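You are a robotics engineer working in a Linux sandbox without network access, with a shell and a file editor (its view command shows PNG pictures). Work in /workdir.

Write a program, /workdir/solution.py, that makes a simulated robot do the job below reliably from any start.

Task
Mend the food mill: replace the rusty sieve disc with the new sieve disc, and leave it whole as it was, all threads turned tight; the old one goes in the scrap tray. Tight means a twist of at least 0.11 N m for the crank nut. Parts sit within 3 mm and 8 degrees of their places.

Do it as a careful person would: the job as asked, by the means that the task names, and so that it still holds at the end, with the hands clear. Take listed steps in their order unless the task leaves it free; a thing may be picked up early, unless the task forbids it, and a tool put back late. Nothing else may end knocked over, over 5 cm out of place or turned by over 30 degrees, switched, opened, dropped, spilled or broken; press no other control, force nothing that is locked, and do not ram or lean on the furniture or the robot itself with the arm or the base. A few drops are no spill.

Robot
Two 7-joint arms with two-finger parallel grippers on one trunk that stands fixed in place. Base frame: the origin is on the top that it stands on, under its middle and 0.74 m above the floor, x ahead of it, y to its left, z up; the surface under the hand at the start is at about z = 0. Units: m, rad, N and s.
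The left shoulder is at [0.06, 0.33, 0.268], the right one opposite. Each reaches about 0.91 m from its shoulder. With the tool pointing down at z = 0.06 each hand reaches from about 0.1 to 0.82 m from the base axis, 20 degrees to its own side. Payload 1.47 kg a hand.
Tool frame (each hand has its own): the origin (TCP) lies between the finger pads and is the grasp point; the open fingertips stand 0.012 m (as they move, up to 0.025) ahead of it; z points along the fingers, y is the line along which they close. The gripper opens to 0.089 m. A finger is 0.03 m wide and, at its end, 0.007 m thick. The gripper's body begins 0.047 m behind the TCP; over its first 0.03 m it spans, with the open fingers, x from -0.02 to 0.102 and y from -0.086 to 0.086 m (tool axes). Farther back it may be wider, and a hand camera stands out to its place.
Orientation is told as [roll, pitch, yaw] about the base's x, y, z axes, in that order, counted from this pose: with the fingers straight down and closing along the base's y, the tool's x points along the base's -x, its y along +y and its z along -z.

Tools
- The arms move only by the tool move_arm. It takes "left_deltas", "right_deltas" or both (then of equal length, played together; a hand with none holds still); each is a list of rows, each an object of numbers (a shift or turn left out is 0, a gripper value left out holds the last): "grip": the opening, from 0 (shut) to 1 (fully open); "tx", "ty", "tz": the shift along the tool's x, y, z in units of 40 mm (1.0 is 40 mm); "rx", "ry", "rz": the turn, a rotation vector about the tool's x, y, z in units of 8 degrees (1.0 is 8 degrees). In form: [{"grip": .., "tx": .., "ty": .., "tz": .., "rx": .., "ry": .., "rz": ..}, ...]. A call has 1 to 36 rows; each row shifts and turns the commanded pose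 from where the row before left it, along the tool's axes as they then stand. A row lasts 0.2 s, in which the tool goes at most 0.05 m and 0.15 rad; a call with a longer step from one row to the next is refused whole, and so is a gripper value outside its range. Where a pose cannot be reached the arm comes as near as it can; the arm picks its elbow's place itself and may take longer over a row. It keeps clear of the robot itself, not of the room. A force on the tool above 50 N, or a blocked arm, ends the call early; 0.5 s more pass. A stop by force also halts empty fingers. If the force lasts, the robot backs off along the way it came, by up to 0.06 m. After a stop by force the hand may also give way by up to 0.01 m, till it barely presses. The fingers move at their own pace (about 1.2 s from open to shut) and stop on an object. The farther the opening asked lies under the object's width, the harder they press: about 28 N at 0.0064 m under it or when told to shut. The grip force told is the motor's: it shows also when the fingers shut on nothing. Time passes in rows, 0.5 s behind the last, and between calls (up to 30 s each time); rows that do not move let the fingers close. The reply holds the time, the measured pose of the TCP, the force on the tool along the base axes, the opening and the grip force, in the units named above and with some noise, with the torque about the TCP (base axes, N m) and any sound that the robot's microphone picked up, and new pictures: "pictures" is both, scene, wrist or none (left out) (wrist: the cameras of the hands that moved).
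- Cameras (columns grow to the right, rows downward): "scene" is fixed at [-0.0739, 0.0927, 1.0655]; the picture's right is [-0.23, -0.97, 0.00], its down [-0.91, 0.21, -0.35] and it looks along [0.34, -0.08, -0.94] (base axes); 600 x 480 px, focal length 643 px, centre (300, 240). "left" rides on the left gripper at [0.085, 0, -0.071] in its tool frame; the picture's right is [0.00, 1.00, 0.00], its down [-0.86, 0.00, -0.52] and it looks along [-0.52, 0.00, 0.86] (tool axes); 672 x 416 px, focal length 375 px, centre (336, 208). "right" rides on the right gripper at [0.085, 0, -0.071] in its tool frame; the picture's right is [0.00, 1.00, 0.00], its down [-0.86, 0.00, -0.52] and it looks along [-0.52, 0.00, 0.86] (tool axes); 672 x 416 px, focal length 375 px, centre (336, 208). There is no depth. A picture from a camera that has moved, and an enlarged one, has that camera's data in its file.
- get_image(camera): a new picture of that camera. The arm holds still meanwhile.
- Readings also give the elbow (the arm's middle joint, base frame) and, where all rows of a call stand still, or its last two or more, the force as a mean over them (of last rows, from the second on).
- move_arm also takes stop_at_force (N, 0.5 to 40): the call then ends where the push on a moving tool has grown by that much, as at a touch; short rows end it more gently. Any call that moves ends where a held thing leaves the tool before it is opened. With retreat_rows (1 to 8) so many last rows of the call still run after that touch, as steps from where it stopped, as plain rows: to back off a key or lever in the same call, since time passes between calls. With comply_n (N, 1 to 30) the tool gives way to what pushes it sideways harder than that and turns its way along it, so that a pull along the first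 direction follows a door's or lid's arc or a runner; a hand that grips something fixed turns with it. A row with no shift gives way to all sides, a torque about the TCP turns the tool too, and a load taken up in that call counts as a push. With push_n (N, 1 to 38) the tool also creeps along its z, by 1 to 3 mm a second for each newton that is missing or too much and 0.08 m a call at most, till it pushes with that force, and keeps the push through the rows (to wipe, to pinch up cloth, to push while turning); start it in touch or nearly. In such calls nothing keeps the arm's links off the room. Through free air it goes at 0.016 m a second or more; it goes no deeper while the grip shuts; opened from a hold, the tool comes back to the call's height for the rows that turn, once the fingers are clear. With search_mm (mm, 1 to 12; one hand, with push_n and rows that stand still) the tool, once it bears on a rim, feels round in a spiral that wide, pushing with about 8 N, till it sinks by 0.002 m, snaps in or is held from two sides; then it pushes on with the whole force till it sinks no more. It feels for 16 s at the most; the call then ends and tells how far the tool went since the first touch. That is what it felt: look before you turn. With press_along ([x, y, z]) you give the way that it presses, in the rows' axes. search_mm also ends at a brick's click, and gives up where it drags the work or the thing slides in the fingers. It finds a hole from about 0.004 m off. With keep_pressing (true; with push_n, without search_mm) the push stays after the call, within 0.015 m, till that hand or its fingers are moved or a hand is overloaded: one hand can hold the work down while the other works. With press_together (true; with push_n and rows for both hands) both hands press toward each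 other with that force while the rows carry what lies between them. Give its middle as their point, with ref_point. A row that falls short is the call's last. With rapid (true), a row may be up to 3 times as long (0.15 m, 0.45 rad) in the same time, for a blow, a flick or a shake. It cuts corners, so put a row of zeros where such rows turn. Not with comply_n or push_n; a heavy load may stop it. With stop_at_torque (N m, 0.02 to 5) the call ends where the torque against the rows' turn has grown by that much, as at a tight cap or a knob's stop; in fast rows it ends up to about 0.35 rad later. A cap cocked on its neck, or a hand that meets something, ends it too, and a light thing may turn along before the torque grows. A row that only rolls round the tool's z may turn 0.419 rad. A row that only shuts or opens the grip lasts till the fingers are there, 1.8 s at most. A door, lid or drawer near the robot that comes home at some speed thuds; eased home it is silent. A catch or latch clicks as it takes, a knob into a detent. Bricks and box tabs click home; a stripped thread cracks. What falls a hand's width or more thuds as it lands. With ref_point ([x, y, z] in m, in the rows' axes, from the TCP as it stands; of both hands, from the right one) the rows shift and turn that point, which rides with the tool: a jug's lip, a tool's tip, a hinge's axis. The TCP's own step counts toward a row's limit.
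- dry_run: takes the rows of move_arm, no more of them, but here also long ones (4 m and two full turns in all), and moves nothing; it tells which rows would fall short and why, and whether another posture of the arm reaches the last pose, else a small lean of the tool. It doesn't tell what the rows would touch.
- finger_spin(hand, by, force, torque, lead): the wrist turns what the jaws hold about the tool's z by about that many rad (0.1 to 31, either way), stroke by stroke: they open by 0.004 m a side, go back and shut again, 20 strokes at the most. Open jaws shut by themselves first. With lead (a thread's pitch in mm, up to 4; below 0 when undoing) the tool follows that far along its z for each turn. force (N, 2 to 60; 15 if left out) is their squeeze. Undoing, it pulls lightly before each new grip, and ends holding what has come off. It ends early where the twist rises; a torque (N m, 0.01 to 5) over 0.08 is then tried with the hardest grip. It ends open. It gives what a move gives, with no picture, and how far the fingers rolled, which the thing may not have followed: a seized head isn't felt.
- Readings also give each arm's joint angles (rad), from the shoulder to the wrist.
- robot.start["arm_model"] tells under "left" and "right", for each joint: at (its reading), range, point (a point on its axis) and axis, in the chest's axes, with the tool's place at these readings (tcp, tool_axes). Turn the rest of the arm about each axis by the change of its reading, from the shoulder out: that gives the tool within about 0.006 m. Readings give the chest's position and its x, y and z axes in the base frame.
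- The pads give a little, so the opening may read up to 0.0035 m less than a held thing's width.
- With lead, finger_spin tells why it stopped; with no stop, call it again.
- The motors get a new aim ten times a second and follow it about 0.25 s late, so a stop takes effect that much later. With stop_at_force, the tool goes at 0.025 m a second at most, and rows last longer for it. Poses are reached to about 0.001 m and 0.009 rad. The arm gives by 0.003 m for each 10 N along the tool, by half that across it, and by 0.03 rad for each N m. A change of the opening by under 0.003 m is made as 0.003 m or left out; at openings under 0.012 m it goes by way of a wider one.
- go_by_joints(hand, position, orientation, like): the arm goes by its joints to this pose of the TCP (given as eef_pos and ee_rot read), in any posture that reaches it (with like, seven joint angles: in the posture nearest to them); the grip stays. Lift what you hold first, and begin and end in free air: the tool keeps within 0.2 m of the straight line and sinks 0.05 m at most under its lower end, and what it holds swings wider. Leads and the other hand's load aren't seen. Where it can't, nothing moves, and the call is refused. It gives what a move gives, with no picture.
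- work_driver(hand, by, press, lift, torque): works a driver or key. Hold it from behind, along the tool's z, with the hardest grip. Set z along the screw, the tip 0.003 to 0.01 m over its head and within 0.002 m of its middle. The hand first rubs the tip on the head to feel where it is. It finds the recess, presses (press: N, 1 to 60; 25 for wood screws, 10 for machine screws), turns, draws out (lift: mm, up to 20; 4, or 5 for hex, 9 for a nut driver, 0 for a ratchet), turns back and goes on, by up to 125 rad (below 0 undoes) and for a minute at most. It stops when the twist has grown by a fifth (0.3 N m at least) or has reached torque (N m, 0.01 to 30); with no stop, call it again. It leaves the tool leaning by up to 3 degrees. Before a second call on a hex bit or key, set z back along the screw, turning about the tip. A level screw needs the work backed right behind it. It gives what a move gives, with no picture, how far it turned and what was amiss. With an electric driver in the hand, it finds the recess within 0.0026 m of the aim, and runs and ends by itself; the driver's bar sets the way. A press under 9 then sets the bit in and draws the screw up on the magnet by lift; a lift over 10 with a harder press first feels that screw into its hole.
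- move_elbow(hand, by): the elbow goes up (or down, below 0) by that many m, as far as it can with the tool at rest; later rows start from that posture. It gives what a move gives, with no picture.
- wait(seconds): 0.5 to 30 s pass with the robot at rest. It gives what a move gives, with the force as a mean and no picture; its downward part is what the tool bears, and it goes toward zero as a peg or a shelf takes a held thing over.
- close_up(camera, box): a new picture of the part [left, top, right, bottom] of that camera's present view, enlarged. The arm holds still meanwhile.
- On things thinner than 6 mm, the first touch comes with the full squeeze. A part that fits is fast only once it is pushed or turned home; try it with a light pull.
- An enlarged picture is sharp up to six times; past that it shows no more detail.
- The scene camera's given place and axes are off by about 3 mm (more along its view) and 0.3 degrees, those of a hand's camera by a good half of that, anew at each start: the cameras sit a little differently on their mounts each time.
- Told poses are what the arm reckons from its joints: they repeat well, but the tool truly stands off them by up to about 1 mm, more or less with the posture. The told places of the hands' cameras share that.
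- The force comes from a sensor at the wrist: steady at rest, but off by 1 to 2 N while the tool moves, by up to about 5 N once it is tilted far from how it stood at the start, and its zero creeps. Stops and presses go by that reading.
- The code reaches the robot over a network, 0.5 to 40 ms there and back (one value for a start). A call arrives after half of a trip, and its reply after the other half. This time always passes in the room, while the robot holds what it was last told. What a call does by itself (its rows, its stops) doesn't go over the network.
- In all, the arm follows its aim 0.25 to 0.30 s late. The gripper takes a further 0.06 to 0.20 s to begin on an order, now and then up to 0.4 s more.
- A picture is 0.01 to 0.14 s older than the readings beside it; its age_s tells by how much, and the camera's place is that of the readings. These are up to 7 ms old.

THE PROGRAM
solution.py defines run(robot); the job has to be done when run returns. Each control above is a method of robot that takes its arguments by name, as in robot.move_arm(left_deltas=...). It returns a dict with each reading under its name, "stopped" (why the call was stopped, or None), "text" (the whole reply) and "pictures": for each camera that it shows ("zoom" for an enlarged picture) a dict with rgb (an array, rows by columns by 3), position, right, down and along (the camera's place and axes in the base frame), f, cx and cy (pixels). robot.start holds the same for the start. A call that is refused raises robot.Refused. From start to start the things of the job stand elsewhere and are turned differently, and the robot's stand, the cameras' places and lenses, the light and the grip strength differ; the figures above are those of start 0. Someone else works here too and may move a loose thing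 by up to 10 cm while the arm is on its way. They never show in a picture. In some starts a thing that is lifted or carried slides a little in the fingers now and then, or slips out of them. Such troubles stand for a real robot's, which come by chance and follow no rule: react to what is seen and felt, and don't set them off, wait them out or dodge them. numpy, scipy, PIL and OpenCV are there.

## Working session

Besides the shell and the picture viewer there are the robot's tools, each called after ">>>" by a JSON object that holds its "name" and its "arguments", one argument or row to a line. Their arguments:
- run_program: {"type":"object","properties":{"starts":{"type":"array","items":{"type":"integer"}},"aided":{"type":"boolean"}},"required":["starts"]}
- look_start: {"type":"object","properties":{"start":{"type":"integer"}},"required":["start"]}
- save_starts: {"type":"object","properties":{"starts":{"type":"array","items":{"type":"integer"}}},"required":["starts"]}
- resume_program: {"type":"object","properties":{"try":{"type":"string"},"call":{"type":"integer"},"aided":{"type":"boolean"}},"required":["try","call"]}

Start 0 reads:
t: 0.0
left_eef_pos: [0.3812, 0.0893, 0.3408]
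left_ee_rot: [-0.002, 0.0, 0.001]
left_force: [0.0, 0.0, 0.0]
left_wrist_torque: [0.0, 0.0, 0.0]
left_opening: 0.0888
left_finger_force: 0.0
left_joint angles: [0.84, -0.265, -0.168, 1.99, -0.044, 1.414, -2.456]
left_elbow: [0.048, 0.3561, 0.5641]
right_eef_pos: [0.3773, -0.2691, 0.3494]
right_ee_rot: [0.0, -0.002, 0.0]
right_force: [0.0, 0.0, 0.0]
right_wrist_torque: [0.0, 0.0, 0.0]
right_opening: 0.0888
right_finger_force: 0.0
right_joint angles: [1.278, -0.789, -0.696, 2.15, -0.475, 1.639, -2.431]
right_elbow: [0.0411, -0.5109, 0.503]
chest position: [-0.0001, 0.0, 0.2681]
chest axes: [[1.0, 0.0004, 0.0], [-0.0004, 1.0, 0.0], [0.0, 0.0, 1.0]]
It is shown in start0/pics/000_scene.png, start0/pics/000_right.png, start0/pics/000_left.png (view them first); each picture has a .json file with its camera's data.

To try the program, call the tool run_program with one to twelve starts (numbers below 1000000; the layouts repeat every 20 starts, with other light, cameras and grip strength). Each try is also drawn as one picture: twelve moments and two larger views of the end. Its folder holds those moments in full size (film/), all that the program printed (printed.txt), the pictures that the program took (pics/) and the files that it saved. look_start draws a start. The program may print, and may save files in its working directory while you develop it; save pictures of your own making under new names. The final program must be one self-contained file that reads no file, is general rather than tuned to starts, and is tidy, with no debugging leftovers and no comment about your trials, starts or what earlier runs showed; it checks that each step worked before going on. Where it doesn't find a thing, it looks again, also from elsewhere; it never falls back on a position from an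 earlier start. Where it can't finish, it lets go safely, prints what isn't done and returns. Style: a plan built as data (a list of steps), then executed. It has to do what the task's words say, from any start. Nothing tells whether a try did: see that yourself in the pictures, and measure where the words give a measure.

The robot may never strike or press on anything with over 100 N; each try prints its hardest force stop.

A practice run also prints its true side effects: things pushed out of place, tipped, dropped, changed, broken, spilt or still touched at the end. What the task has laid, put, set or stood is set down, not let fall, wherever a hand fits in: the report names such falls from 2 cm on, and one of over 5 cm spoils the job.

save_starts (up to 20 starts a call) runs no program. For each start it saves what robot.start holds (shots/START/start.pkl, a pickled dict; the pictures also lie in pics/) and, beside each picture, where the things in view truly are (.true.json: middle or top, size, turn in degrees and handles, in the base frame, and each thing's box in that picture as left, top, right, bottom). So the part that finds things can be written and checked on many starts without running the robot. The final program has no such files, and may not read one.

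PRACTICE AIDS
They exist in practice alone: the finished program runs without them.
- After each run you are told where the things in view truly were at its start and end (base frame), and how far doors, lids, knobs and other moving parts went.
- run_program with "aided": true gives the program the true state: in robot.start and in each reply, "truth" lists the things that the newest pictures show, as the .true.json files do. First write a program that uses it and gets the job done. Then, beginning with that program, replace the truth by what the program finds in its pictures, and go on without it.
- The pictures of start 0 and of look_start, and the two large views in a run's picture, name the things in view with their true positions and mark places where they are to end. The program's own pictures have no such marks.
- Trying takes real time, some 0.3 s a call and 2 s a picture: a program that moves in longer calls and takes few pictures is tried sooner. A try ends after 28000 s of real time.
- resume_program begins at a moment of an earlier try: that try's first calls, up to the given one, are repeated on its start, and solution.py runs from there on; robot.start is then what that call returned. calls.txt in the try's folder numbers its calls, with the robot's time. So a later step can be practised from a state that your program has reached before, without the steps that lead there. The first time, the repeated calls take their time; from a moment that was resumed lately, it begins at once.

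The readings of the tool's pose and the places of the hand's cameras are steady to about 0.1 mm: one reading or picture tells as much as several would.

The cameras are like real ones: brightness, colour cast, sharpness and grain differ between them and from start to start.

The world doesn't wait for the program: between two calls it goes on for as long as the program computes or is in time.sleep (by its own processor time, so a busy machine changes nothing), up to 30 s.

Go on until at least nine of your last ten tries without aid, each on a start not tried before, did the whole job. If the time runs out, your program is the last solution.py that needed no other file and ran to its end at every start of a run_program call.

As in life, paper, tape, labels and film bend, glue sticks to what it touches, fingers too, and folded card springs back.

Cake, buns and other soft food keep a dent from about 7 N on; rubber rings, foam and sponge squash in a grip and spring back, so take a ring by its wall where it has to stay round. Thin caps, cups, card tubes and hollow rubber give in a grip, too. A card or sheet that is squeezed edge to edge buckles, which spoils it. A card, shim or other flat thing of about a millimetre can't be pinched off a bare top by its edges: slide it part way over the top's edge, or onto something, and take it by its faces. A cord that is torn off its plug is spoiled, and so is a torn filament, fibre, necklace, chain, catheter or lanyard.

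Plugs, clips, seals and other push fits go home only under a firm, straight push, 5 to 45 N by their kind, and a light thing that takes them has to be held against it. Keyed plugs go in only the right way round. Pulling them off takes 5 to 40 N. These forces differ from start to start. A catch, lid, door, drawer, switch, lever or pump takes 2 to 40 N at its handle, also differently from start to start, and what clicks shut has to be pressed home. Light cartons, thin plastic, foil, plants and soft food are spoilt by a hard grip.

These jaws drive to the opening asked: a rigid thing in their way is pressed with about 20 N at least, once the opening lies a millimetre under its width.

```bash
cd /workdir; ls -laR . | head -50; for f in start0/pics/*.json; do echo $f; cat $f; echo; done; nproc; free -g; python3 -V
```

```text
.:
total 16
drwxr-xr-x  4 agent agent 4096 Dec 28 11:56 .
drwxr-xr-x 22 root  root  4096 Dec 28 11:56 ..
drwxr-xr-x  2 agent agent 4096 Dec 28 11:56 pics
drwxr-xr-x  3 agent agent 4096 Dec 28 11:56 start0

./pics:
total 8
drwxr-xr-x 2 agent agent 4096 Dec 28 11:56 .
drwxr-xr-x 4 agent agent 4096 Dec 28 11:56 ..

./start0:
total 12
drwxr-xr-x 3 agent agent 4096 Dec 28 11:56 .
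drwxr-xr-x 4 agent agent 4096 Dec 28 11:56 ..
drwxr-xr-x 2 agent agent 4096 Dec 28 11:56 pics

./start0/pics:
total 1140
drwxr-xr-x 2 agent agent   4096 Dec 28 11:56 .
drwxr-xr-x 3 agent agent   4096 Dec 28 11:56 ..
-rw-r--r-- 1 agent agent    195 Jan  1  1970 000_left.json
-rw-r--r-- 1 agent agent 339984 Jan  1  1970 000_left.png
-rw-r--r-- 1 agent agent    198 Jan  1  1970 000_right.json
-rw-r--r-- 1 agent agent 400579 Jan  1  1970 000_right.png
-rw-r--r-- 1 agent agent    200 Jan  1  1970 000_scene.json
-rw-r--r-- 1 agent agent 401088 Jan  1  1970 000_scene.png
start0/pics/000_left.json
{"position": [0.2955, 0.09, 0.4109], "right": [-0.0017, 1.0, -0.0019], "down": [0.8553, 0.0024, 0.5181], "along": [0.5181, -0.0008, -0.8553], "f": 375.0, "cx": 336.0, "cy": 208.0, "age_s": 0.044}
start0/pics/000_right.json
{"position": [0.2913, -0.2688, 0.4194], "right": [0.0008, 1.0, -0.0002], "down": [0.8547, -0.0006, 0.5191], "along": [0.5191, -0.0006, -0.8547], "f": 375.0, "cx": 336.0, "cy": 208.0, "age_s": 0.027}
start0/pics/000_scene.json
{"position": [-0.0739, 0.0927, 1.0655], "right": [-0.2281, -0.9736, 0.0], "down": [-0.9122, 0.2138, -0.3495], "along": [0.3403, -0.0797, -0.9369], "f": 642.6, "cx": 300.0, "cy": 240.0, "age_s": 0.028}
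2
               total        used        free      shared  buff/cache   available
Mem:               3           0           3           0           0           3
Swap:              0           0           0
Python 3.13.15
```

View /workdir/start0/pics/000_scene.png

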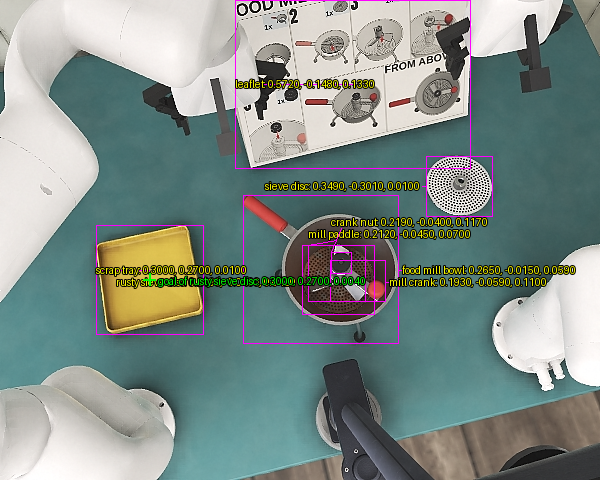

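View /workdir/start0/pics/000_right.png

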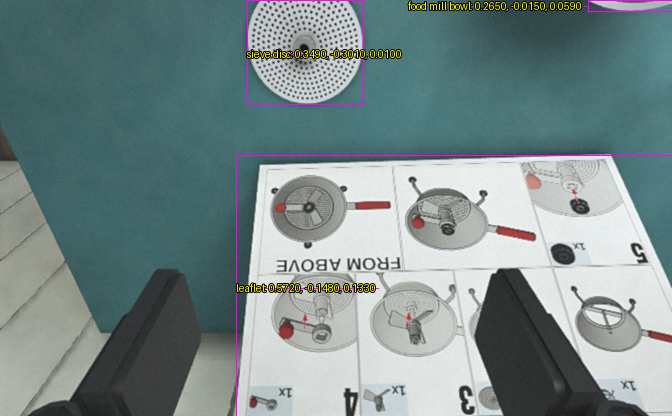

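View /workdir/start0/pics/000_left.png

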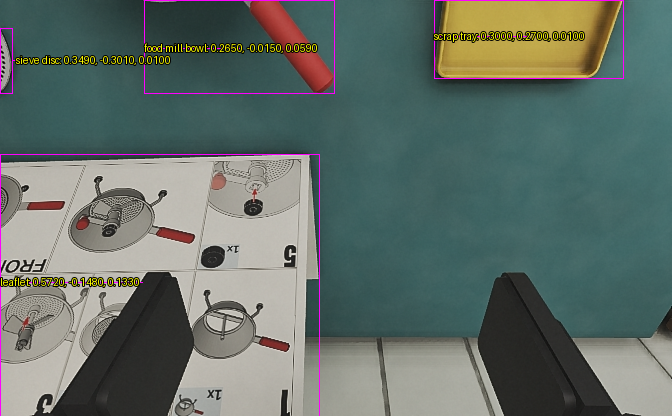

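>>> {"name": "save_starts", "arguments": {
  "starts": [0,1,2,3,4,5,6,7,8,9,10,11,12,13,14,15,16,17,18,19]
}}

```text
shots/0: start.pkl, pics/000_scene.true.json, pics/000_right.true.json, pics/000_left.true.json
shots/1: start.pkl, pics/000_scene.true.json, pics/000_right.true.json, pics/000_left.true.json
shots/2: start.pkl, pics/000_scene.true.json, pics/000_right.true.json, pics/000_left.true.json
shots/3: start.pkl, pics/000_scene.true.json, pics/000_right.true.json, pics/000_left.true.json
shots/4: start.pkl, pics/000_scene.true.json, pics/000_right.true.json, pics/000_left.true.json
shots/5: start.pkl, pics/000_scene.true.json, pics/000_right.true.json, pics/000_left.true.json
shots/6: start.pkl, pics/000_scene.true.json, pics/000_right.true.json, pics/000_left.true.json
shots/7: start.pkl, pics/000_scene.true.json, pics/000_right.true.json, pics/000_left.true.json
shots/8: start.pkl, pics/000_scene.true.json, pics/000_right.true.json, pics/000_left.true.json
shots/9: start.pkl, pics/000_scene.true.json, pics/000_right.true.json, pics/000_left.true.json
shots/10: start.pkl, pics/000_scene.true.json, pics/000_right.true.json, pics/000_left.true.json
shots/11: start.pkl, pics/000_scene.true.json, pics/000_right.true.json, pics/000_left.true.json
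shots/12: start.pkl, pics/000_scene.true.json, pics/000_right.true.json, pics/000_left.true.json
shots/13: start.pkl, pics/000_scene.true.json, pics/000_right.true.json, pics/000_left.true.json
shots/14: start.pkl, pics/000_scene.true.json, pics/000_right.true.json, pics/000_left.true.json
shots/15: start.pkl, pics/000_scene.true.json, pics/000_right.true.json, pics/000_left.true.json
shots/16: start.pkl, pics/000_scene.true.json, pics/000_right.true.json, pics/000_left.true.json
shots/17: start.pkl, pics/000_scene.true.json, pics/000_right.true.json, pics/000_left.true.json
shots/18: start.pkl, pics/000_scene.true.json, pics/000_right.true.json, pics/000_left.true.json
shots/19: start.pkl, pics/000_scene.true.json, pics/000_right.true.json, pics/000_left.true.json
```

```bash
cd /workdir; ls -R shots | head -40; for f in shots/0/pics/*true.json; do echo $f; cat $f; echo; done
```

```text
shots:
0
1
10
11
12
13
14
15
16
17
18
19
2
3
4
5
6
7
8
9

shots/0:
pics
start.pkl

shots/0/pics:
000_left.json
000_left.png
000_left.true.json
000_right.json
000_right.png
000_right.true.json
000_scene.json
000_scene.png
000_scene.true.json

shots/1:
pics
start.pkl
shots/0/pics/000_left.true.json
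{"time_s": 0.0, "things": [{"name": "food mill bowl", "centre": [0.265, -0.015, 0.059], "size": [0.292, 0.2, 0.118], "yaw": -142.0, "tilt": 0, "foot_top_z": [0.0, 0.119], "box": [144, 0, 334, 93]}, {"name": "sieve disc", "centre": [0.349, -0.301, 0.01], "size": [0.119, 0.119, 0.02], "yaw": -163.0, "tilt": 0, "foot_top_z": [0.0, 0.02], "box": [0, 28, 12, 93]}, {"name": "mill paddle", "centre": [0.212, -0.045, 0.07], "size": [0.088, 0.099, 0.068], "yaw": -142.0, "tilt": 0, "foot_top_z": [0.036, 0.104]}, {"name": "mill crank", "centre": [0.193, -0.059, 0.11], "size": [0.096, 0.033, 0.034], "yaw": -142.0, "tilt": 1, "foot_top_z": [0.092, 0.129]}, {"name": "crank nut", "centre": [0.219, -0.04, 0.117], "size": [0.03, 0.03, 0.017], "yaw": -142.0, "tilt": 0, "foot_top_z": [0.109, 0.126]}, {"name": "rusty sieve disc", "centre": [0.219, -0.04, 0.042], "size": [0.119, 0.119, 0.02], "yaw": -142.0, "tilt": 0, "foot_top_z": [0.032, 0.052]}, {"name": "scrap tray inside", "top": [0.3, 0.27, 0.004], "size": [0.15, 0.15], "yaw": -90.0}, {"name": "leaflet", "centre": [0.572, -0.148, 0.133], "size": [0.42, 0.193, 0.265], "yaw": -88.0, "tilt": 0, "foot_top_z": [0.0, 0.265], "box": [0, 154, 319, 416]}, {"name": "scrap tray", "centre": [0.3, 0.27, 0.01], "size": [0.16, 0.16, 0.02], "yaw": -90.0, "tilt": 0, "foot_top_z": [0.0, 0.02], "box": [434, 0, 623, 78]}]}
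shots/0/pics/000_right.true.json
{"time_s": 0.0, "things": [{"name": "food mill bowl", "centre": [0.265, -0.015, 0.059], "size": [0.292, 0.2, 0.118], "yaw": -142.0, "tilt": 0, "foot_top_z": [0.0, 0.119], "box": [588, 0, 672, 11]}, {"name": "sieve disc", "centre": [0.349, -0.301, 0.01], "size": [0.119, 0.119, 0.02], "yaw": -163.0, "tilt": 0, "foot_top_z": [0.0, 0.02], "box": [247, 0, 363, 104]}, {"name": "mill paddle", "centre": [0.212, -0.045, 0.07], "size": [0.088, 0.099, 0.068], "yaw": -142.0, "tilt": 0, "foot_top_z": [0.036, 0.104]}, {"name": "mill crank", "centre": [0.193, -0.059, 0.11], "size": [0.096, 0.033, 0.034], "yaw": -142.0, "tilt": 1, "foot_top_z": [0.092, 0.129]}, {"name": "crank nut", "centre": [0.219, -0.04, 0.117], "size": [0.03, 0.03, 0.017], "yaw": -142.0, "tilt": 0, "foot_top_z": [0.109, 0.126]}, {"name": "rusty sieve disc", "centre": [0.219, -0.04, 0.042], "size": [0.119, 0.119, 0.02], "yaw": -142.0, "tilt": 0, "foot_top_z": [0.032, 0.052]}, {"name": "scrap tray inside", "top": [0.3, 0.27, 0.004], "size": [0.15, 0.15], "yaw": -90.0}, {"name": "leaflet", "centre": [0.572, -0.148, 0.133], "size": [0.42, 0.193, 0.265], "yaw": -88.0, "tilt": 0, "foot_top_z": [0.0, 0.265], "box": [236, 155, 672, 416]}, {"name": "scrap tray", "centre": [0.3, 0.27, 0.01], "size": [0.16, 0.16, 0.02], "yaw": -90.0, "tilt": 0, "foot_top_z": [0.0, 0.02]}]}
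shots/0/pics/000_scene.true.json
{"time_s": 0.0, "things": [{"name": "food mill bowl", "centre": [0.265, -0.015, 0.059], "size": [0.292, 0.2, 0.118], "yaw": -142.0, "tilt": 0, "foot_top_z": [0.0, 0.119], "box": [243, 195, 398, 343]}, {"name": "sieve disc", "centre": [0.349, -0.301, 0.01], "size": [0.119, 0.119, 0.02], "yaw": -163.0, "tilt": 0, "foot_top_z": [0.0, 0.02], "box": [426, 156, 492, 216]}, {"name": "mill paddle", "centre": [0.212, -0.045, 0.07], "size": [0.088, 0.099, 0.068], "yaw": -142.0, "tilt": 0, "foot_top_z": [0.036, 0.104], "box": [308, 245, 365, 301]}, {"name": "mill crank", "centre": [0.193, -0.059, 0.11], "size": [0.096, 0.033, 0.034], "yaw": -142.0, "tilt": 1, "foot_top_z": [0.092, 0.129], "box": [330, 260, 385, 301]}, {"name": "crank nut", "centre": [0.219, -0.04, 0.117], "size": [0.03, 0.03, 0.017], "yaw": -142.0, "tilt": 0, "foot_top_z": [0.109, 0.126], "box": [331, 252, 351, 273]}, {"name": "rusty sieve disc", "centre": [0.219, -0.04, 0.042], "size": [0.119, 0.119, 0.02], "yaw": -142.0, "tilt": 0, "foot_top_z": [0.032, 0.052], "box": [302, 245, 374, 314]}, {"name": "scrap tray inside", "top": [0.3, 0.27, 0.004], "size": [0.15, 0.15], "yaw": -90.0}, {"name": "leaflet", "centre": [0.572, -0.148, 0.133], "size": [0.42, 0.193, 0.265], "yaw": -88.0, "tilt": 0, "foot_top_z": [0.0, 0.265], "box": [235, 0, 470, 168]}, {"name": "scrap tray", "centre": [0.3, 0.27, 0.01], "size": [0.16, 0.16, 0.02], "yaw": -90.0, "tilt": 0, "foot_top_z": [0.0, 0.02], "box": [96, 225, 203, 334]}]}
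```

```bash
cd /workdir; cat > tab.py <<'E'
import json,pickle,numpy as np
from PIL import Image
for s in range(20):
    t=json.load(open(f'shots/{s}/pics/000_scene.true.json'))['things']
    print(s)
    for x in t:
        print('   ',x['name'],x.get('centre',x.get('top')),x['size'],x['yaw'],x.get('tilt'),x.get('foot_top_z'))
d=pickle.load(open('shots/0/start.pkl','rb'))
for k,v in d.items():
    if k!='pictures': print(k,v)
for g in range(2):
    W=Image.new('RGB',(2400,1440))
    for i in range(12):
        s=g*12+i
        if s<20: W.paste(Image.fromarray(pickle.load(open(f'shots/{s}/start.pkl','rb'))['pictures']['scene']['rgb']),((i%4)*600,(i//4)*480))
    W.save(f'm{g}.png')
E
python3 tab.py
```

```text
0
    food mill bowl [0.265, -0.015, 0.059] [0.292, 0.2, 0.118] -142.0 0 [0.0, 0.119]
    sieve disc [0.349, -0.301, 0.01] [0.119, 0.119, 0.02] -163.0 0 [0.0, 0.02]
    mill paddle [0.212, -0.045, 0.07] [0.088, 0.099, 0.068] -142.0 0 [0.036, 0.104]
    mill crank [0.193, -0.059, 0.11] [0.096, 0.033, 0.034] -142.0 1 [0.092, 0.129]
    crank nut [0.219, -0.04, 0.117] [0.03, 0.03, 0.017] -142.0 0 [0.109, 0.126]
    rusty sieve disc [0.219, -0.04, 0.042] [0.119, 0.119, 0.02] -142.0 0 [0.032, 0.052]
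    scrap tray inside [0.3, 0.27, 0.004] [0.15, 0.15] -90.0 None None
    leaflet [0.572, -0.148, 0.133] [0.42, 0.193, 0.265] -88.0 0 [0.0, 0.265]
    scrap tray [0.3, 0.27, 0.01] [0.16, 0.16, 0.02] -90.0 0 [0.0, 0.02]
1
    food mill bowl [0.208, -0.015, 0.059] [0.292, 0.2, 0.118] -85.0 0 [0.0, 0.119]
    sieve disc [0.336, -0.268, 0.01] [0.119, 0.119, 0.02] 176.0 0 [0.0, 0.02]
    mill paddle [0.203, -0.075, 0.07] [0.088, 0.099, 0.068] -85.0 0 [0.036, 0.104]
    mill crank [0.206, -0.099, 0.11] [0.096, 0.033, 0.034] -85.0 1 [0.092, 0.129]
    crank nut [0.203, -0.066, 0.117] [0.03, 0.03, 0.017] -85.0 0 [0.109, 0.126]
    rusty sieve disc [0.203, -0.066, 0.042] [0.119, 0.119, 0.02] -85.0 0 [0.032, 0.052]
    scrap tray inside [0.3, 0.27, 0.004] [0.15, 0.15] -90.0 None None
    leaflet [0.601, 0.019, 0.133] [0.42, 0.193, 0.265] -109.0 0 [0.0, 0.265]
    scrap tray [0.3, 0.27, 0.01] [0.16, 0.16, 0.02] -90.0 0 [0.0, 0.02]
2
    food mill bowl [0.318, -0.039, 0.059] [0.292, 0.2, 0.118] -91.0 0 [0.0, 0.119]
    sieve disc [0.332, -0.313, 0.01] [0.119, 0.119, 0.02] 16.0 0 [0.0, 0.02]
    mill paddle [0.309, -0.098, 0.07] [0.088, 0.099, 0.068] -91.0 0 [0.036, 0.104]
    mill crank [0.309, -0.122, 0.11] [0.096, 0.033, 0.034] -91.0 1 [0.092, 0.129]
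    crank nut [0.309, -0.09, 0.117] [0.03, 0.03, 0.017] -91.0 0 [0.109, 0.126]
    rusty sieve disc [0.309, -0.09, 0.042] [0.119, 0.119, 0.02] -91.0 0 [0.032, 0.052]
    scrap tray inside [0.25, 0.32, 0.004] [0.15, 0.15] -90.0 None None
    leaflet [0.592, -0.04, 0.133] [0.42, 0.193, 0.265] -96.0 0 [0.0, 0.265]
    scrap tray [0.25, 0.32, 0.01] [0.16, 0.16, 0.02] -90.0 0 [0.0, 0.02]
3
    food mill bowl [0.247, -0.044, 0.059] [0.292, 0.2, 0.118] -110.0 0 [0.0, 0.119]
    sieve disc [0.303, -0.353, 0.01] [0.119, 0.119, 0.02] -136.0 0 [0.0, 0.02]
    mill paddle [0.219, -0.097, 0.07] [0.088, 0.099, 0.068] -110.0 0 [0.036, 0.104]
    mill crank [0.211, -0.119, 0.11] [0.096, 0.033, 0.034] -110.0 1 [0.092, 0.129]
    crank nut [0.222, -0.089, 0.117] [0.03, 0.03, 0.017] -110.0 0 [0.109, 0.126]
    rusty sieve disc [0.222, -0.089, 0.042] [0.119, 0.119, 0.02] -110.0 0 [0.032, 0.052]
    leaflet [0.608, -0.1, 0.133] [0.42, 0.193, 0.265] -75.0 0 [0.0, 0.265]
    scrap tray [0.3, 0.27, 0.01] [0.16, 0.16, 0.02] -90.0 0 [0.0, 0.02]
4
    food mill bowl [0.317, 0.02, 0.059] [0.292, 0.2, 0.118] -95.0 0 [0.0, 0.119]
    sieve disc [0.338, -0.249, 0.01] [0.119, 0.119, 0.02] -3.0 0 [0.0, 0.02]
    mill paddle [0.303, -0.039, 0.07] [0.088, 0.099, 0.068] -95.0 0 [0.036, 0.104]
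    mill crank [0.301, -0.063, 0.11] [0.096, 0.033, 0.034] -95.0 1 [0.092, 0.129]
    crank nut [0.304, -0.031, 0.117] [0.03, 0.03, 0.017] -95.0 0 [0.109, 0.126]
    rusty sieve disc [0.304, -0.031, 0.042] [0.119, 0.119, 0.02] -95.0 0 [0.032, 0.052]
    scrap tray inside [0.3, 0.27, 0.004] [0.15, 0.15] -90.0 None None
    leaflet [0.592, -0.022, 0.133] [0.42, 0.193, 0.265] -105.0 0 [0.0, 0.265]
    scrap tray [0.3, 0.27, 0.01] [0.16, 0.16, 0.02] -90.0 0 [0.0, 0.02]
5
    food mill bowl [0.38, -0.017, 0.059] [0.292, 0.2, 0.118] -60.0 0 [0.0, 0.119]
    mill paddle [0.402, -0.074, 0.07] [0.088, 0.099, 0.068] -60.0 0 [0.036, 0.104]
    mill crank [0.414, -0.094, 0.11] [0.096, 0.033, 0.034] -60.0 1 [0.092, 0.129]
    crank nut [0.398, -0.066, 0.117] [0.03, 0.03, 0.017] -60.0 0 [0.109, 0.126]
    rusty sieve disc [0.398, -0.066, 0.042] [0.119, 0.119, 0.02] -60.0 0 [0.032, 0.052]
    scrap tray inside [0.3, 0.27, 0.004] [0.15, 0.15] -90.0 None None
    leaflet [0.668, -0.004, 0.133] [0.42, 0.193, 0.265] -89.0 0 [0.0, 0.265]
    scrap tray [0.3, 0.27, 0.01] [0.16, 0.16, 0.02] -90.0 0 [0.0, 0.02]
6
    food mill bowl [0.342, -0.044, 0.059] [0.292, 0.2, 0.118] -89.0 0 [0.0, 0.119]
    sieve disc [0.241, -0.284, 0.01] [0.119, 0.119, 0.02] -93.0 0 [0.0, 0.02]
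    mill paddle [0.334, -0.104, 0.07] [0.088, 0.099, 0.068] -89.0 0 [0.036, 0.104]
    mill crank [0.335, -0.127, 0.11] [0.096, 0.033, 0.034] -89.0 1 [0.092, 0.129]
    crank nut [0.334, -0.095, 0.117] [0.03, 0.03, 0.017] -89.0 0 [0.109, 0.126]
    rusty sieve disc [0.334, -0.095, 0.042] [0.119, 0.119, 0.02] -89.0 0 [0.032, 0.052]
    scrap tray inside [0.3, 0.27, 0.004] [0.15, 0.15] -90.0 None None
    leaflet [0.621, -0.071, 0.133] [0.42, 0.193, 0.265] -104.0 0 [0.0, 0.265]
7
    food mill bowl [0.304, 0.003, 0.059] [0.292, 0.2, 0.118] -71.0 0 [0.0, 0.119]
    sieve disc [0.245, -0.293, 0.01] [0.119, 0.119, 0.02] 118.0 0 [0.0, 0.02]
    mill paddle [0.316, -0.056, 0.07] [0.088, 0.099, 0.068] -71.0 0 [0.036, 0.104]
    mill crank [0.324, -0.078, 0.11] [0.096, 0.033, 0.034] -71.0 1 [0.092, 0.129]
    crank nut [0.313, -0.048, 0.117] [0.03, 0.03, 0.017] -71.0 0 [0.109, 0.126]
    rusty sieve disc [0.313, -0.048, 0.042] [0.119, 0.119, 0.02] -71.0 0 [0.032, 0.052]
    scrap tray inside [0.3, 0.27, 0.004] [0.15, 0.15] -90.0 None None
    scrap tray [0.3, 0.27, 0.01] [0.16, 0.16, 0.02] -90.0 0 [0.0, 0.02]
    leaflet [0.652, -0.005, 0.133] [0.42, 0.193, 0.265] -95.0 0 [0.0, 0.265]
8
    food mill bowl [0.379, -0.146, 0.059] [0.292, 0.2, 0.118] -75.0 0 [0.0, 0.119]
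    sieve disc [0.209, -0.45, 0.01] [0.119, 0.119, 0.02] -15.0 0 [0.0, 0.02]
    mill paddle [0.386, -0.206, 0.07] [0.088, 0.099, 0.068] -75.0 0 [0.036, 0.104]
    mill crank [0.393, -0.228, 0.11] [0.096, 0.033, 0.034] -75.0 1 [0.092, 0.129]
    crank nut [0.384, -0.197, 0.117] [0.03, 0.03, 0.017] -75.0 0 [0.109, 0.126]
    rusty sieve disc [0.384, -0.197, 0.042] [0.119, 0.119, 0.02] -75.0 0 [0.032, 0.052]
    scrap tray inside [0.3, 0.12, 0.004] [0.15, 0.15] -90.0 None None
    scrap tray [0.3, 0.12, 0.01] [0.16, 0.16, 0.02] -90.0 0 [0.0, 0.02]
    leaflet [0.647, -0.24, 0.133] [0.42, 0.193, 0.265] -89.0 0 [0.0, 0.265]
9
    food mill bowl [0.321, -0.017, 0.059] [0.292, 0.2, 0.118] -90.0 0 [0.0, 0.119]
    sieve disc [0.227, -0.27, 0.01] [0.119, 0.119, 0.02] -167.0 0 [0.0, 0.02]
    mill paddle [0.313, -0.077, 0.07] [0.088, 0.099, 0.068] -90.0 0 [0.036, 0.104]
    mill crank [0.313, -0.1, 0.11] [0.096, 0.033, 0.034] -90.0 1 [0.092, 0.129]
    crank nut [0.313, -0.068, 0.117] [0.03, 0.03, 0.017] -90.0 0 [0.109, 0.126]
    rusty sieve disc [0.313, -0.068, 0.042] [0.119, 0.119, 0.02] -90.0 0 [0.032, 0.052]
    scrap tray inside [0.25, 0.32, 0.004] [0.15, 0.15] -90.0 None None
    leaflet [0.585, 0.006, 0.133] [0.42, 0.193, 0.265] -99.0 0 [0.0, 0.265]
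    scrap tray [0.25, 0.32, 0.01] [0.16, 0.16, 0.02] -90.0 0 [0.0, 0.02]
10
    food mill bowl [0.347, 0.112, 0.059] [0.292, 0.2, 0.118] -95.0 0 [0.0, 0.119]
    sieve disc [0.162, -0.181, 0.01] [0.119, 0.119, 0.02] -6.0 0 [0.0, 0.02]
    mill paddle [0.332, 0.053, 0.07] [0.088, 0.099, 0.068] -95.0 0 [0.036, 0.104]
    mill crank [0.331, 0.03, 0.11] [0.096, 0.033, 0.034] -95.0 1 [0.092, 0.129]
    crank nut [0.334, 0.062, 0.117] [0.03, 0.03, 0.017] -95.0 0 [0.109, 0.126]
    rusty sieve disc [0.334, 0.062, 0.042] [0.119, 0.119, 0.02] -95.0 0 [0.032, 0.052]
    scrap tray inside [0.3, 0.37, 0.004] [0.15, 0.15] -90.0 None None
    leaflet [0.615, 0.063, 0.133] [0.42, 0.193, 0.265] -97.0 0 [0.0, 0.265]
    scrap tray [0.3, 0.37, 0.01] [0.16, 0.16, 0.02] -90.0 0 [0.0, 0.02]
11
    food mill bowl [0.263, 0.015, 0.059] [0.292, 0.2, 0.118] -96.0 0 [0.0, 0.119]
    sieve disc [0.296, -0.238, 0.01] [0.119, 0.119, 0.02] -105.0 0 [0.0, 0.02]
    mill paddle [0.248, -0.044, 0.07] [0.088, 0.099, 0.068] -96.0 0 [0.036, 0.104]
    mill crank [0.246, -0.067, 0.11] [0.096, 0.033, 0.034] -96.0 1 [0.092, 0.129]
    crank nut [0.249, -0.035, 0.117] [0.03, 0.03, 0.017] -96.0 0 [0.109, 0.126]
    rusty sieve disc [0.249, -0.035, 0.042] [0.119, 0.119, 0.02] -96.0 0 [0.032, 0.052]
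    scrap tray inside [0.3, 0.27, 0.004] [0.15, 0.15] -90.0 None None
    leaflet [0.646, 0.01, 0.133] [0.42, 0.193, 0.265] -81.0 0 [0.0, 0.265]
    scrap tray [0.3, 0.27, 0.01] [0.16, 0.16, 0.02] -90.0 0 [0.0, 0.02]
12
    food mill bowl [0.407, 0.007, 0.059] [0.292, 0.2, 0.118] -90.0 0 [0.0, 0.119]
    sieve disc [0.116, -0.158, 0.01] [0.119, 0.119, 0.02] -53.0 0 [0.0, 0.02]
    mill paddle [0.399, -0.053, 0.07] [0.088, 0.099, 0.068] -90.0 0 [0.036, 0.104]
    mill crank [0.399, -0.077, 0.11] [0.096, 0.033, 0.034] -90.0 1 [0.092, 0.129]
    crank nut [0.399, -0.044, 0.117] [0.03, 0.03, 0.017] -90.0 0 [0.109, 0.126]
    rusty sieve disc [0.399, -0.044, 0.042] [0.119, 0.119, 0.02] -90.0 0 [0.032, 0.052]
    scrap tray inside [0.3, 0.27, 0.004] [0.15, 0.15] -90.0 None None
    scrap tray [0.3, 0.27, 0.01] [0.16, 0.16, 0.02] -90.0 0 [0.0, 0.02]
    leaflet [0.649, 0.078, 0.133] [0.42, 0.193, 0.265] -97.0 0 [0.0, 0.265]
13
    food mill bowl [0.283, -0.035, 0.059] [0.292, 0.2, 0.118] -79.0 0 [0.0, 0.119]
    sieve disc [0.287, -0.333, 0.01] [0.119, 0.119, 0.02] -138.0 0 [0.0, 0.02]
    mill paddle [0.285, -0.095, 0.07] [0.088, 0.099, 0.068] -79.0 0 [0.036, 0.104]
    mill crank [0.29, -0.119, 0.11] [0.096, 0.033, 0.034] -79.0 1 [0.092, 0.129]
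    crank nut [0.284, -0.087, 0.117] [0.03, 0.03, 0.017] -79.0 0 [0.109, 0.126]
    rusty sieve disc [0.284, -0.087, 0.042] [0.119, 0.119, 0.02] -79.0 0 [0.032, 0.052]
    scrap tray inside [0.25, 0.27, 0.004] [0.15, 0.15] -90.0 None None
    leaflet [0.56, 0.083, 0.133] [0.42, 0.193, 0.265] -101.0 0 [0.0, 0.265]
    scrap tray [0.25, 0.27, 0.01] [0.16, 0.16, 0.02] -90.0 0 [0.0, 0.02]
14
    food mill bowl [0.251, -0.002, 0.059] [0.292, 0.2, 0.118] -91.0 0 [0.0, 0.119]
    sieve disc [0.272, -0.299, 0.01] [0.119, 0.119, 0.02] -34.0 0 [0.0, 0.02]
    mill paddle [0.24, -0.062, 0.07] [0.088, 0.099, 0.068] -91.0 0 [0.036, 0.104]
    mill crank [0.24, -0.085, 0.11] [0.096, 0.033, 0.034] -91.0 1 [0.092, 0.129]
    crank nut [0.241, -0.053, 0.117] [0.03, 0.03, 0.017] -91.0 0 [0.109, 0.126]
    rusty sieve disc [0.241, -0.053, 0.042] [0.119, 0.119, 0.02] -91.0 0 [0.032, 0.052]
    leaflet [0.569, -0.094, 0.133] [0.42, 0.193, 0.265] -78.0 0 [0.0, 0.265]
    scrap tray [0.3, 0.27, 0.01] [0.16, 0.16, 0.02] -90.0 0 [0.0, 0.02]
15
    food mill bowl [0.348, 0.002, 0.059] [0.292, 0.2, 0.118] -69.0 0 [0.0, 0.119]
    sieve disc [0.224, -0.271, 0.01] [0.119, 0.119, 0.02] -151.0 0 [0.0, 0.02]
    mill paddle [0.361, -0.058, 0.07] [0.088, 0.099, 0.068] -69.0 0 [0.036, 0.104]
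    mill crank [0.37, -0.079, 0.11] [0.096, 0.033, 0.034] -69.0 1 [0.092, 0.129]
    crank nut [0.358, -0.049, 0.117] [0.03, 0.03, 0.017] -69.0 0 [0.109, 0.126]
    rusty sieve disc [0.358, -0.049, 0.042] [0.119, 0.119, 0.02] -69.0 0 [0.032, 0.052]
    scrap tray inside [0.3, 0.27, 0.004] [0.15, 0.15] -90.0 None None
    leaflet [0.65, -0.02, 0.133] [0.42, 0.193, 0.265] -96.0 0 [0.0, 0.265]
    scrap tray [0.3, 0.27, 0.01] [0.16, 0.16, 0.02] -90.0 0 [0.0, 0.02]
16
    food mill bowl [0.39, -0.142, 0.059] [0.292, 0.2, 0.118] -94.0 0 [0.0, 0.119]
    sieve disc [0.293, -0.42, 0.01] [0.119, 0.119, 0.02] -130.0 0 [0.0, 0.02]
    mill paddle [0.377, -0.201, 0.07] [0.088, 0.099, 0.068] -94.0 0 [0.036, 0.104]
    mill crank [0.376, -0.224, 0.11] [0.096, 0.033, 0.034] -94.0 1 [0.092, 0.129]
    crank nut [0.378, -0.192, 0.117] [0.03, 0.03, 0.017] -94.0 0 [0.109, 0.126]
    rusty sieve disc [0.378, -0.192, 0.042] [0.119, 0.119, 0.02] -94.0 0 [0.032, 0.052]
    scrap tray inside [0.25, 0.17, 0.004] [0.15, 0.15] -90.0 None None
    leaflet [0.621, -0.137, 0.133] [0.42, 0.193, 0.265] -92.0 0 [0.0, 0.265]
    scrap tray [0.25, 0.17, 0.01] [0.16, 0.16, 0.02] -90.0 0 [0.0, 0.02]
17
    food mill bowl [0.205, -0.037, 0.059] [0.292, 0.2, 0.118] -84.0 0 [0.0, 0.119]
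    sieve disc [0.202, -0.295, 0.01] [0.119, 0.119, 0.02] -111.0 0 [0.0, 0.02]
    mill paddle [0.202, -0.097, 0.07] [0.088, 0.099, 0.068] -84.0 0 [0.036, 0.104]
    mill crank [0.205, -0.121, 0.11] [0.096, 0.033, 0.034] -84.0 1 [0.092, 0.129]
    crank nut [0.202, -0.089, 0.117] [0.03, 0.03, 0.017] -84.0 0 [0.109, 0.126]
    rusty sieve disc [0.202, -0.089, 0.042] [0.119, 0.119, 0.02] -84.0 0 [0.032, 0.052]
    scrap tray inside [0.25, 0.22, 0.004] [0.15, 0.15] -90.0 None None
    leaflet [0.549, 0.059, 0.133] [0.42, 0.193, 0.265] -98.0 0 [0.0, 0.265]
18
    food mill bowl [0.397, 0.076, 0.059] [0.292, 0.2, 0.118] -104.0 0 [0.0, 0.119]
    sieve disc [0.161, -0.181, 0.01] [0.119, 0.119, 0.02] -31.0 0 [0.0, 0.02]
    mill paddle [0.374, 0.02, 0.07] [0.088, 0.099, 0.068] -104.0 0 [0.036, 0.104]
    mill crank [0.369, -0.003, 0.11] [0.096, 0.033, 0.034] -104.0 1 [0.092, 0.129]
    crank nut [0.377, 0.028, 0.117] [0.03, 0.03, 0.017] -104.0 0 [0.109, 0.126]
    rusty sieve disc [0.377, 0.028, 0.042] [0.119, 0.119, 0.02] -104.0 0 [0.032, 0.052]
    scrap tray inside [0.3, 0.37, 0.004] [0.15, 0.15] -90.0 None None
    leaflet [0.653, 0.132, 0.133] [0.42, 0.193, 0.265] -93.0 0 [0.0, 0.265]
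    scrap tray [0.3, 0.37, 0.01] [0.16, 0.16, 0.02] -90.0 0 [0.0, 0.02]
19
    food mill bowl [0.212, -0.048, 0.059] [0.292, 0.2, 0.118] -103.0 0 [0.0, 0.119]
    sieve disc [0.37, -0.336, 0.01] [0.119, 0.119, 0.02] -23.0 0 [0.0, 0.02]
    mill paddle [0.189, -0.105, 0.07] [0.088, 0.099, 0.068] -103.0 0 [0.036, 0.104]
    mill crank [0.185, -0.128, 0.11] [0.096, 0.033, 0.034] -103.0 1 [0.092, 0.129]
    crank nut [0.192, -0.096, 0.117] [0.03, 0.03, 0.017] -103.0 0 [0.109, 0.126]
    rusty sieve disc [0.192, -0.096, 0.042] [0.119, 0.119, 0.02] -103.0 0 [0.032, 0.052]
    scrap tray inside [0.25, 0.22, 0.004] [0.15, 0.15] -90.0 None None
    leaflet [0.535, -0.016, 0.133] [0.42, 0.193, 0.265] -88.0 0 [0.0, 0.265]
stopped None
text t: 0.0
left_eef_pos: [0.3812, 0.0893, 0.3408]
left_ee_rot: [-0.002, 0.0, 0.001]
left_force: [0.0, 0.0, 0.0]
left_wrist_torque: [0.0, 0.0, 0.0]
left_opening: 0.0888
left_finger_force: 0.0
left_joint angles: [0.84, -0.265, -0.168, 1.99, -0.044, 1.414, -2.456]
left_elbow: [0.048, 0.3561, 0.5641]
right_eef_pos: [0.3773, -0.2691, 0.3494]
right_ee_rot: [0.0, -0.002, 0.0]
right_force: [0.0, 0.0, 0.0]
right_wrist_torque: [0.0, 0.0, 0.0]
right_opening: 0.0888
right_finger_force: 0.0
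right_joint angles: [1.278, -0.789, -0.696, 2.15, -0.475, 1.639, -2.431]
right_elbow: [0.0411, -0.5109, 0.503]
chest position: [-0.0001, 0.0, 0.2681]
chest axes: [[1.0, 0.0004, 0.0], [-0.0004, 1.0, 0.0], [0.0, 0.0, 1.0]]
t 0.0
left_eef_pos [0.3812, 0.0893, 0.3408]
left_ee_rot [-0.002, 0.0, 0.001]
left_force [0.0, 0.0, 0.0]
left_wrist_torque [0.0, 0.0, 0.0]
left_opening 0.0888
left_finger_force 0.0
left_joint angles [0.84, -0.265, -0.168, 1.99, -0.044, 1.414, -2.456]
left_elbow [0.048, 0.3561, 0.5641]
right_eef_pos [0.3773, -0.2691, 0.3494]
right_ee_rot [0.0, -0.002, 0.0]
right_force [0.0, 0.0, 0.0]
right_wrist_torque [0.0, 0.0, 0.0]
right_opening 0.0888
right_finger_force 0.0
right_joint angles [1.278, -0.789, -0.696, 2.15, -0.475, 1.639, -2.431]
right_elbow [0.0411, -0.5109, 0.503]
chest position [-0.0001, 0.0, 0.2681]
chest axes [[1.0, 0.0004, 0.0], [-0.0004, 1.0, 0.0], [0.0, 0.0, 1.0]]
arm_model {'left': {'at': [0.83933, -0.26616, -0.16808, 1.98968, -0.04416, 1.41354, -2.45603], 'range': [[-3.05433, 3.05433], [-2.02458, 2.05949], [-3.05433, 3.05433], [-0.05236, 3.15905], [-3.05433, 3.05433], [-1.65806, 3.10669], [-3.05433, 3.05433]], 'point': [[0.06, 0.33, 0.0], [0.06, 0.33, 0.0], [0.0085, 0.3873, 0.2827], [0.0484, 0.356, 0.2963], [0.3222, 0.1373, 0.3195], [0.3222, 0.1373, 0.3195], [0.3811, 0.0892, 0.2226]], 'axis': [[0.0, 0.0, -1.0], [0.7442, 0.6679, 0.0], [0.1757, -0.1957, -0.9648], [0.6259, 0.7786, -0.044], [-0.7656, 0.6242, 0.1556], [0.6319, 0.7751, -0.0005], [-0.0005, 0.001, 1.0]], 'slides': [False, False, False, False, False, False, False], 'tcp': [0.3812, 0.089, 0.0728], 'tool_axes': [[-1.0, -0.0016, -0.0005], [-0.0016, 1.0, -0.001], [0.0005, -0.001, -1.0]]}, 'right': {'at': [1.27776, -0.78854, -0.69621, 2.14955, -0.47421, 1.63904, -2.43159], 'range': [[-3.05433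, 3.05433], [-2.02458, 2.05949], [-3.05433, 3.05433], [-0.05236, 3.15905], [-3.05433, 3.05433], [-1.65806, 3.10669], [-3.05433, 3.05433]], 'point': [[0.06, -0.33, 0.0], [0.06, -0.33, 0.0], [0.0, -0.529, 0.2066], [0.0404, -0.5115, 0.2351], [0.319, -0.3189, 0.328], [0.319, -0.3189, 0.328], [0.3768, -0.2693, 0.2311]], 'axis': [[0.0, 0.0, 1.0], [-0.9574, 0.2889, 0.0], [-0.2049, -0.6791, 0.7049], [-0.604, 0.6544, 0.4548], [0.7568, 0.6498, 0.0701], [-0.6514, 0.7587, -0.0007], [0.0019, 0.0007, -1.0]], 'slides': [False, False, False, False, False, False, False], 'tcp': [0.3771, -0.2692, 0.0813], 'tool_axes': [[-1.0, 0.0006, -0.0019], [0.0006, 1.0, 0.0007], [0.0019, 0.0007, -1.0]]}}
```

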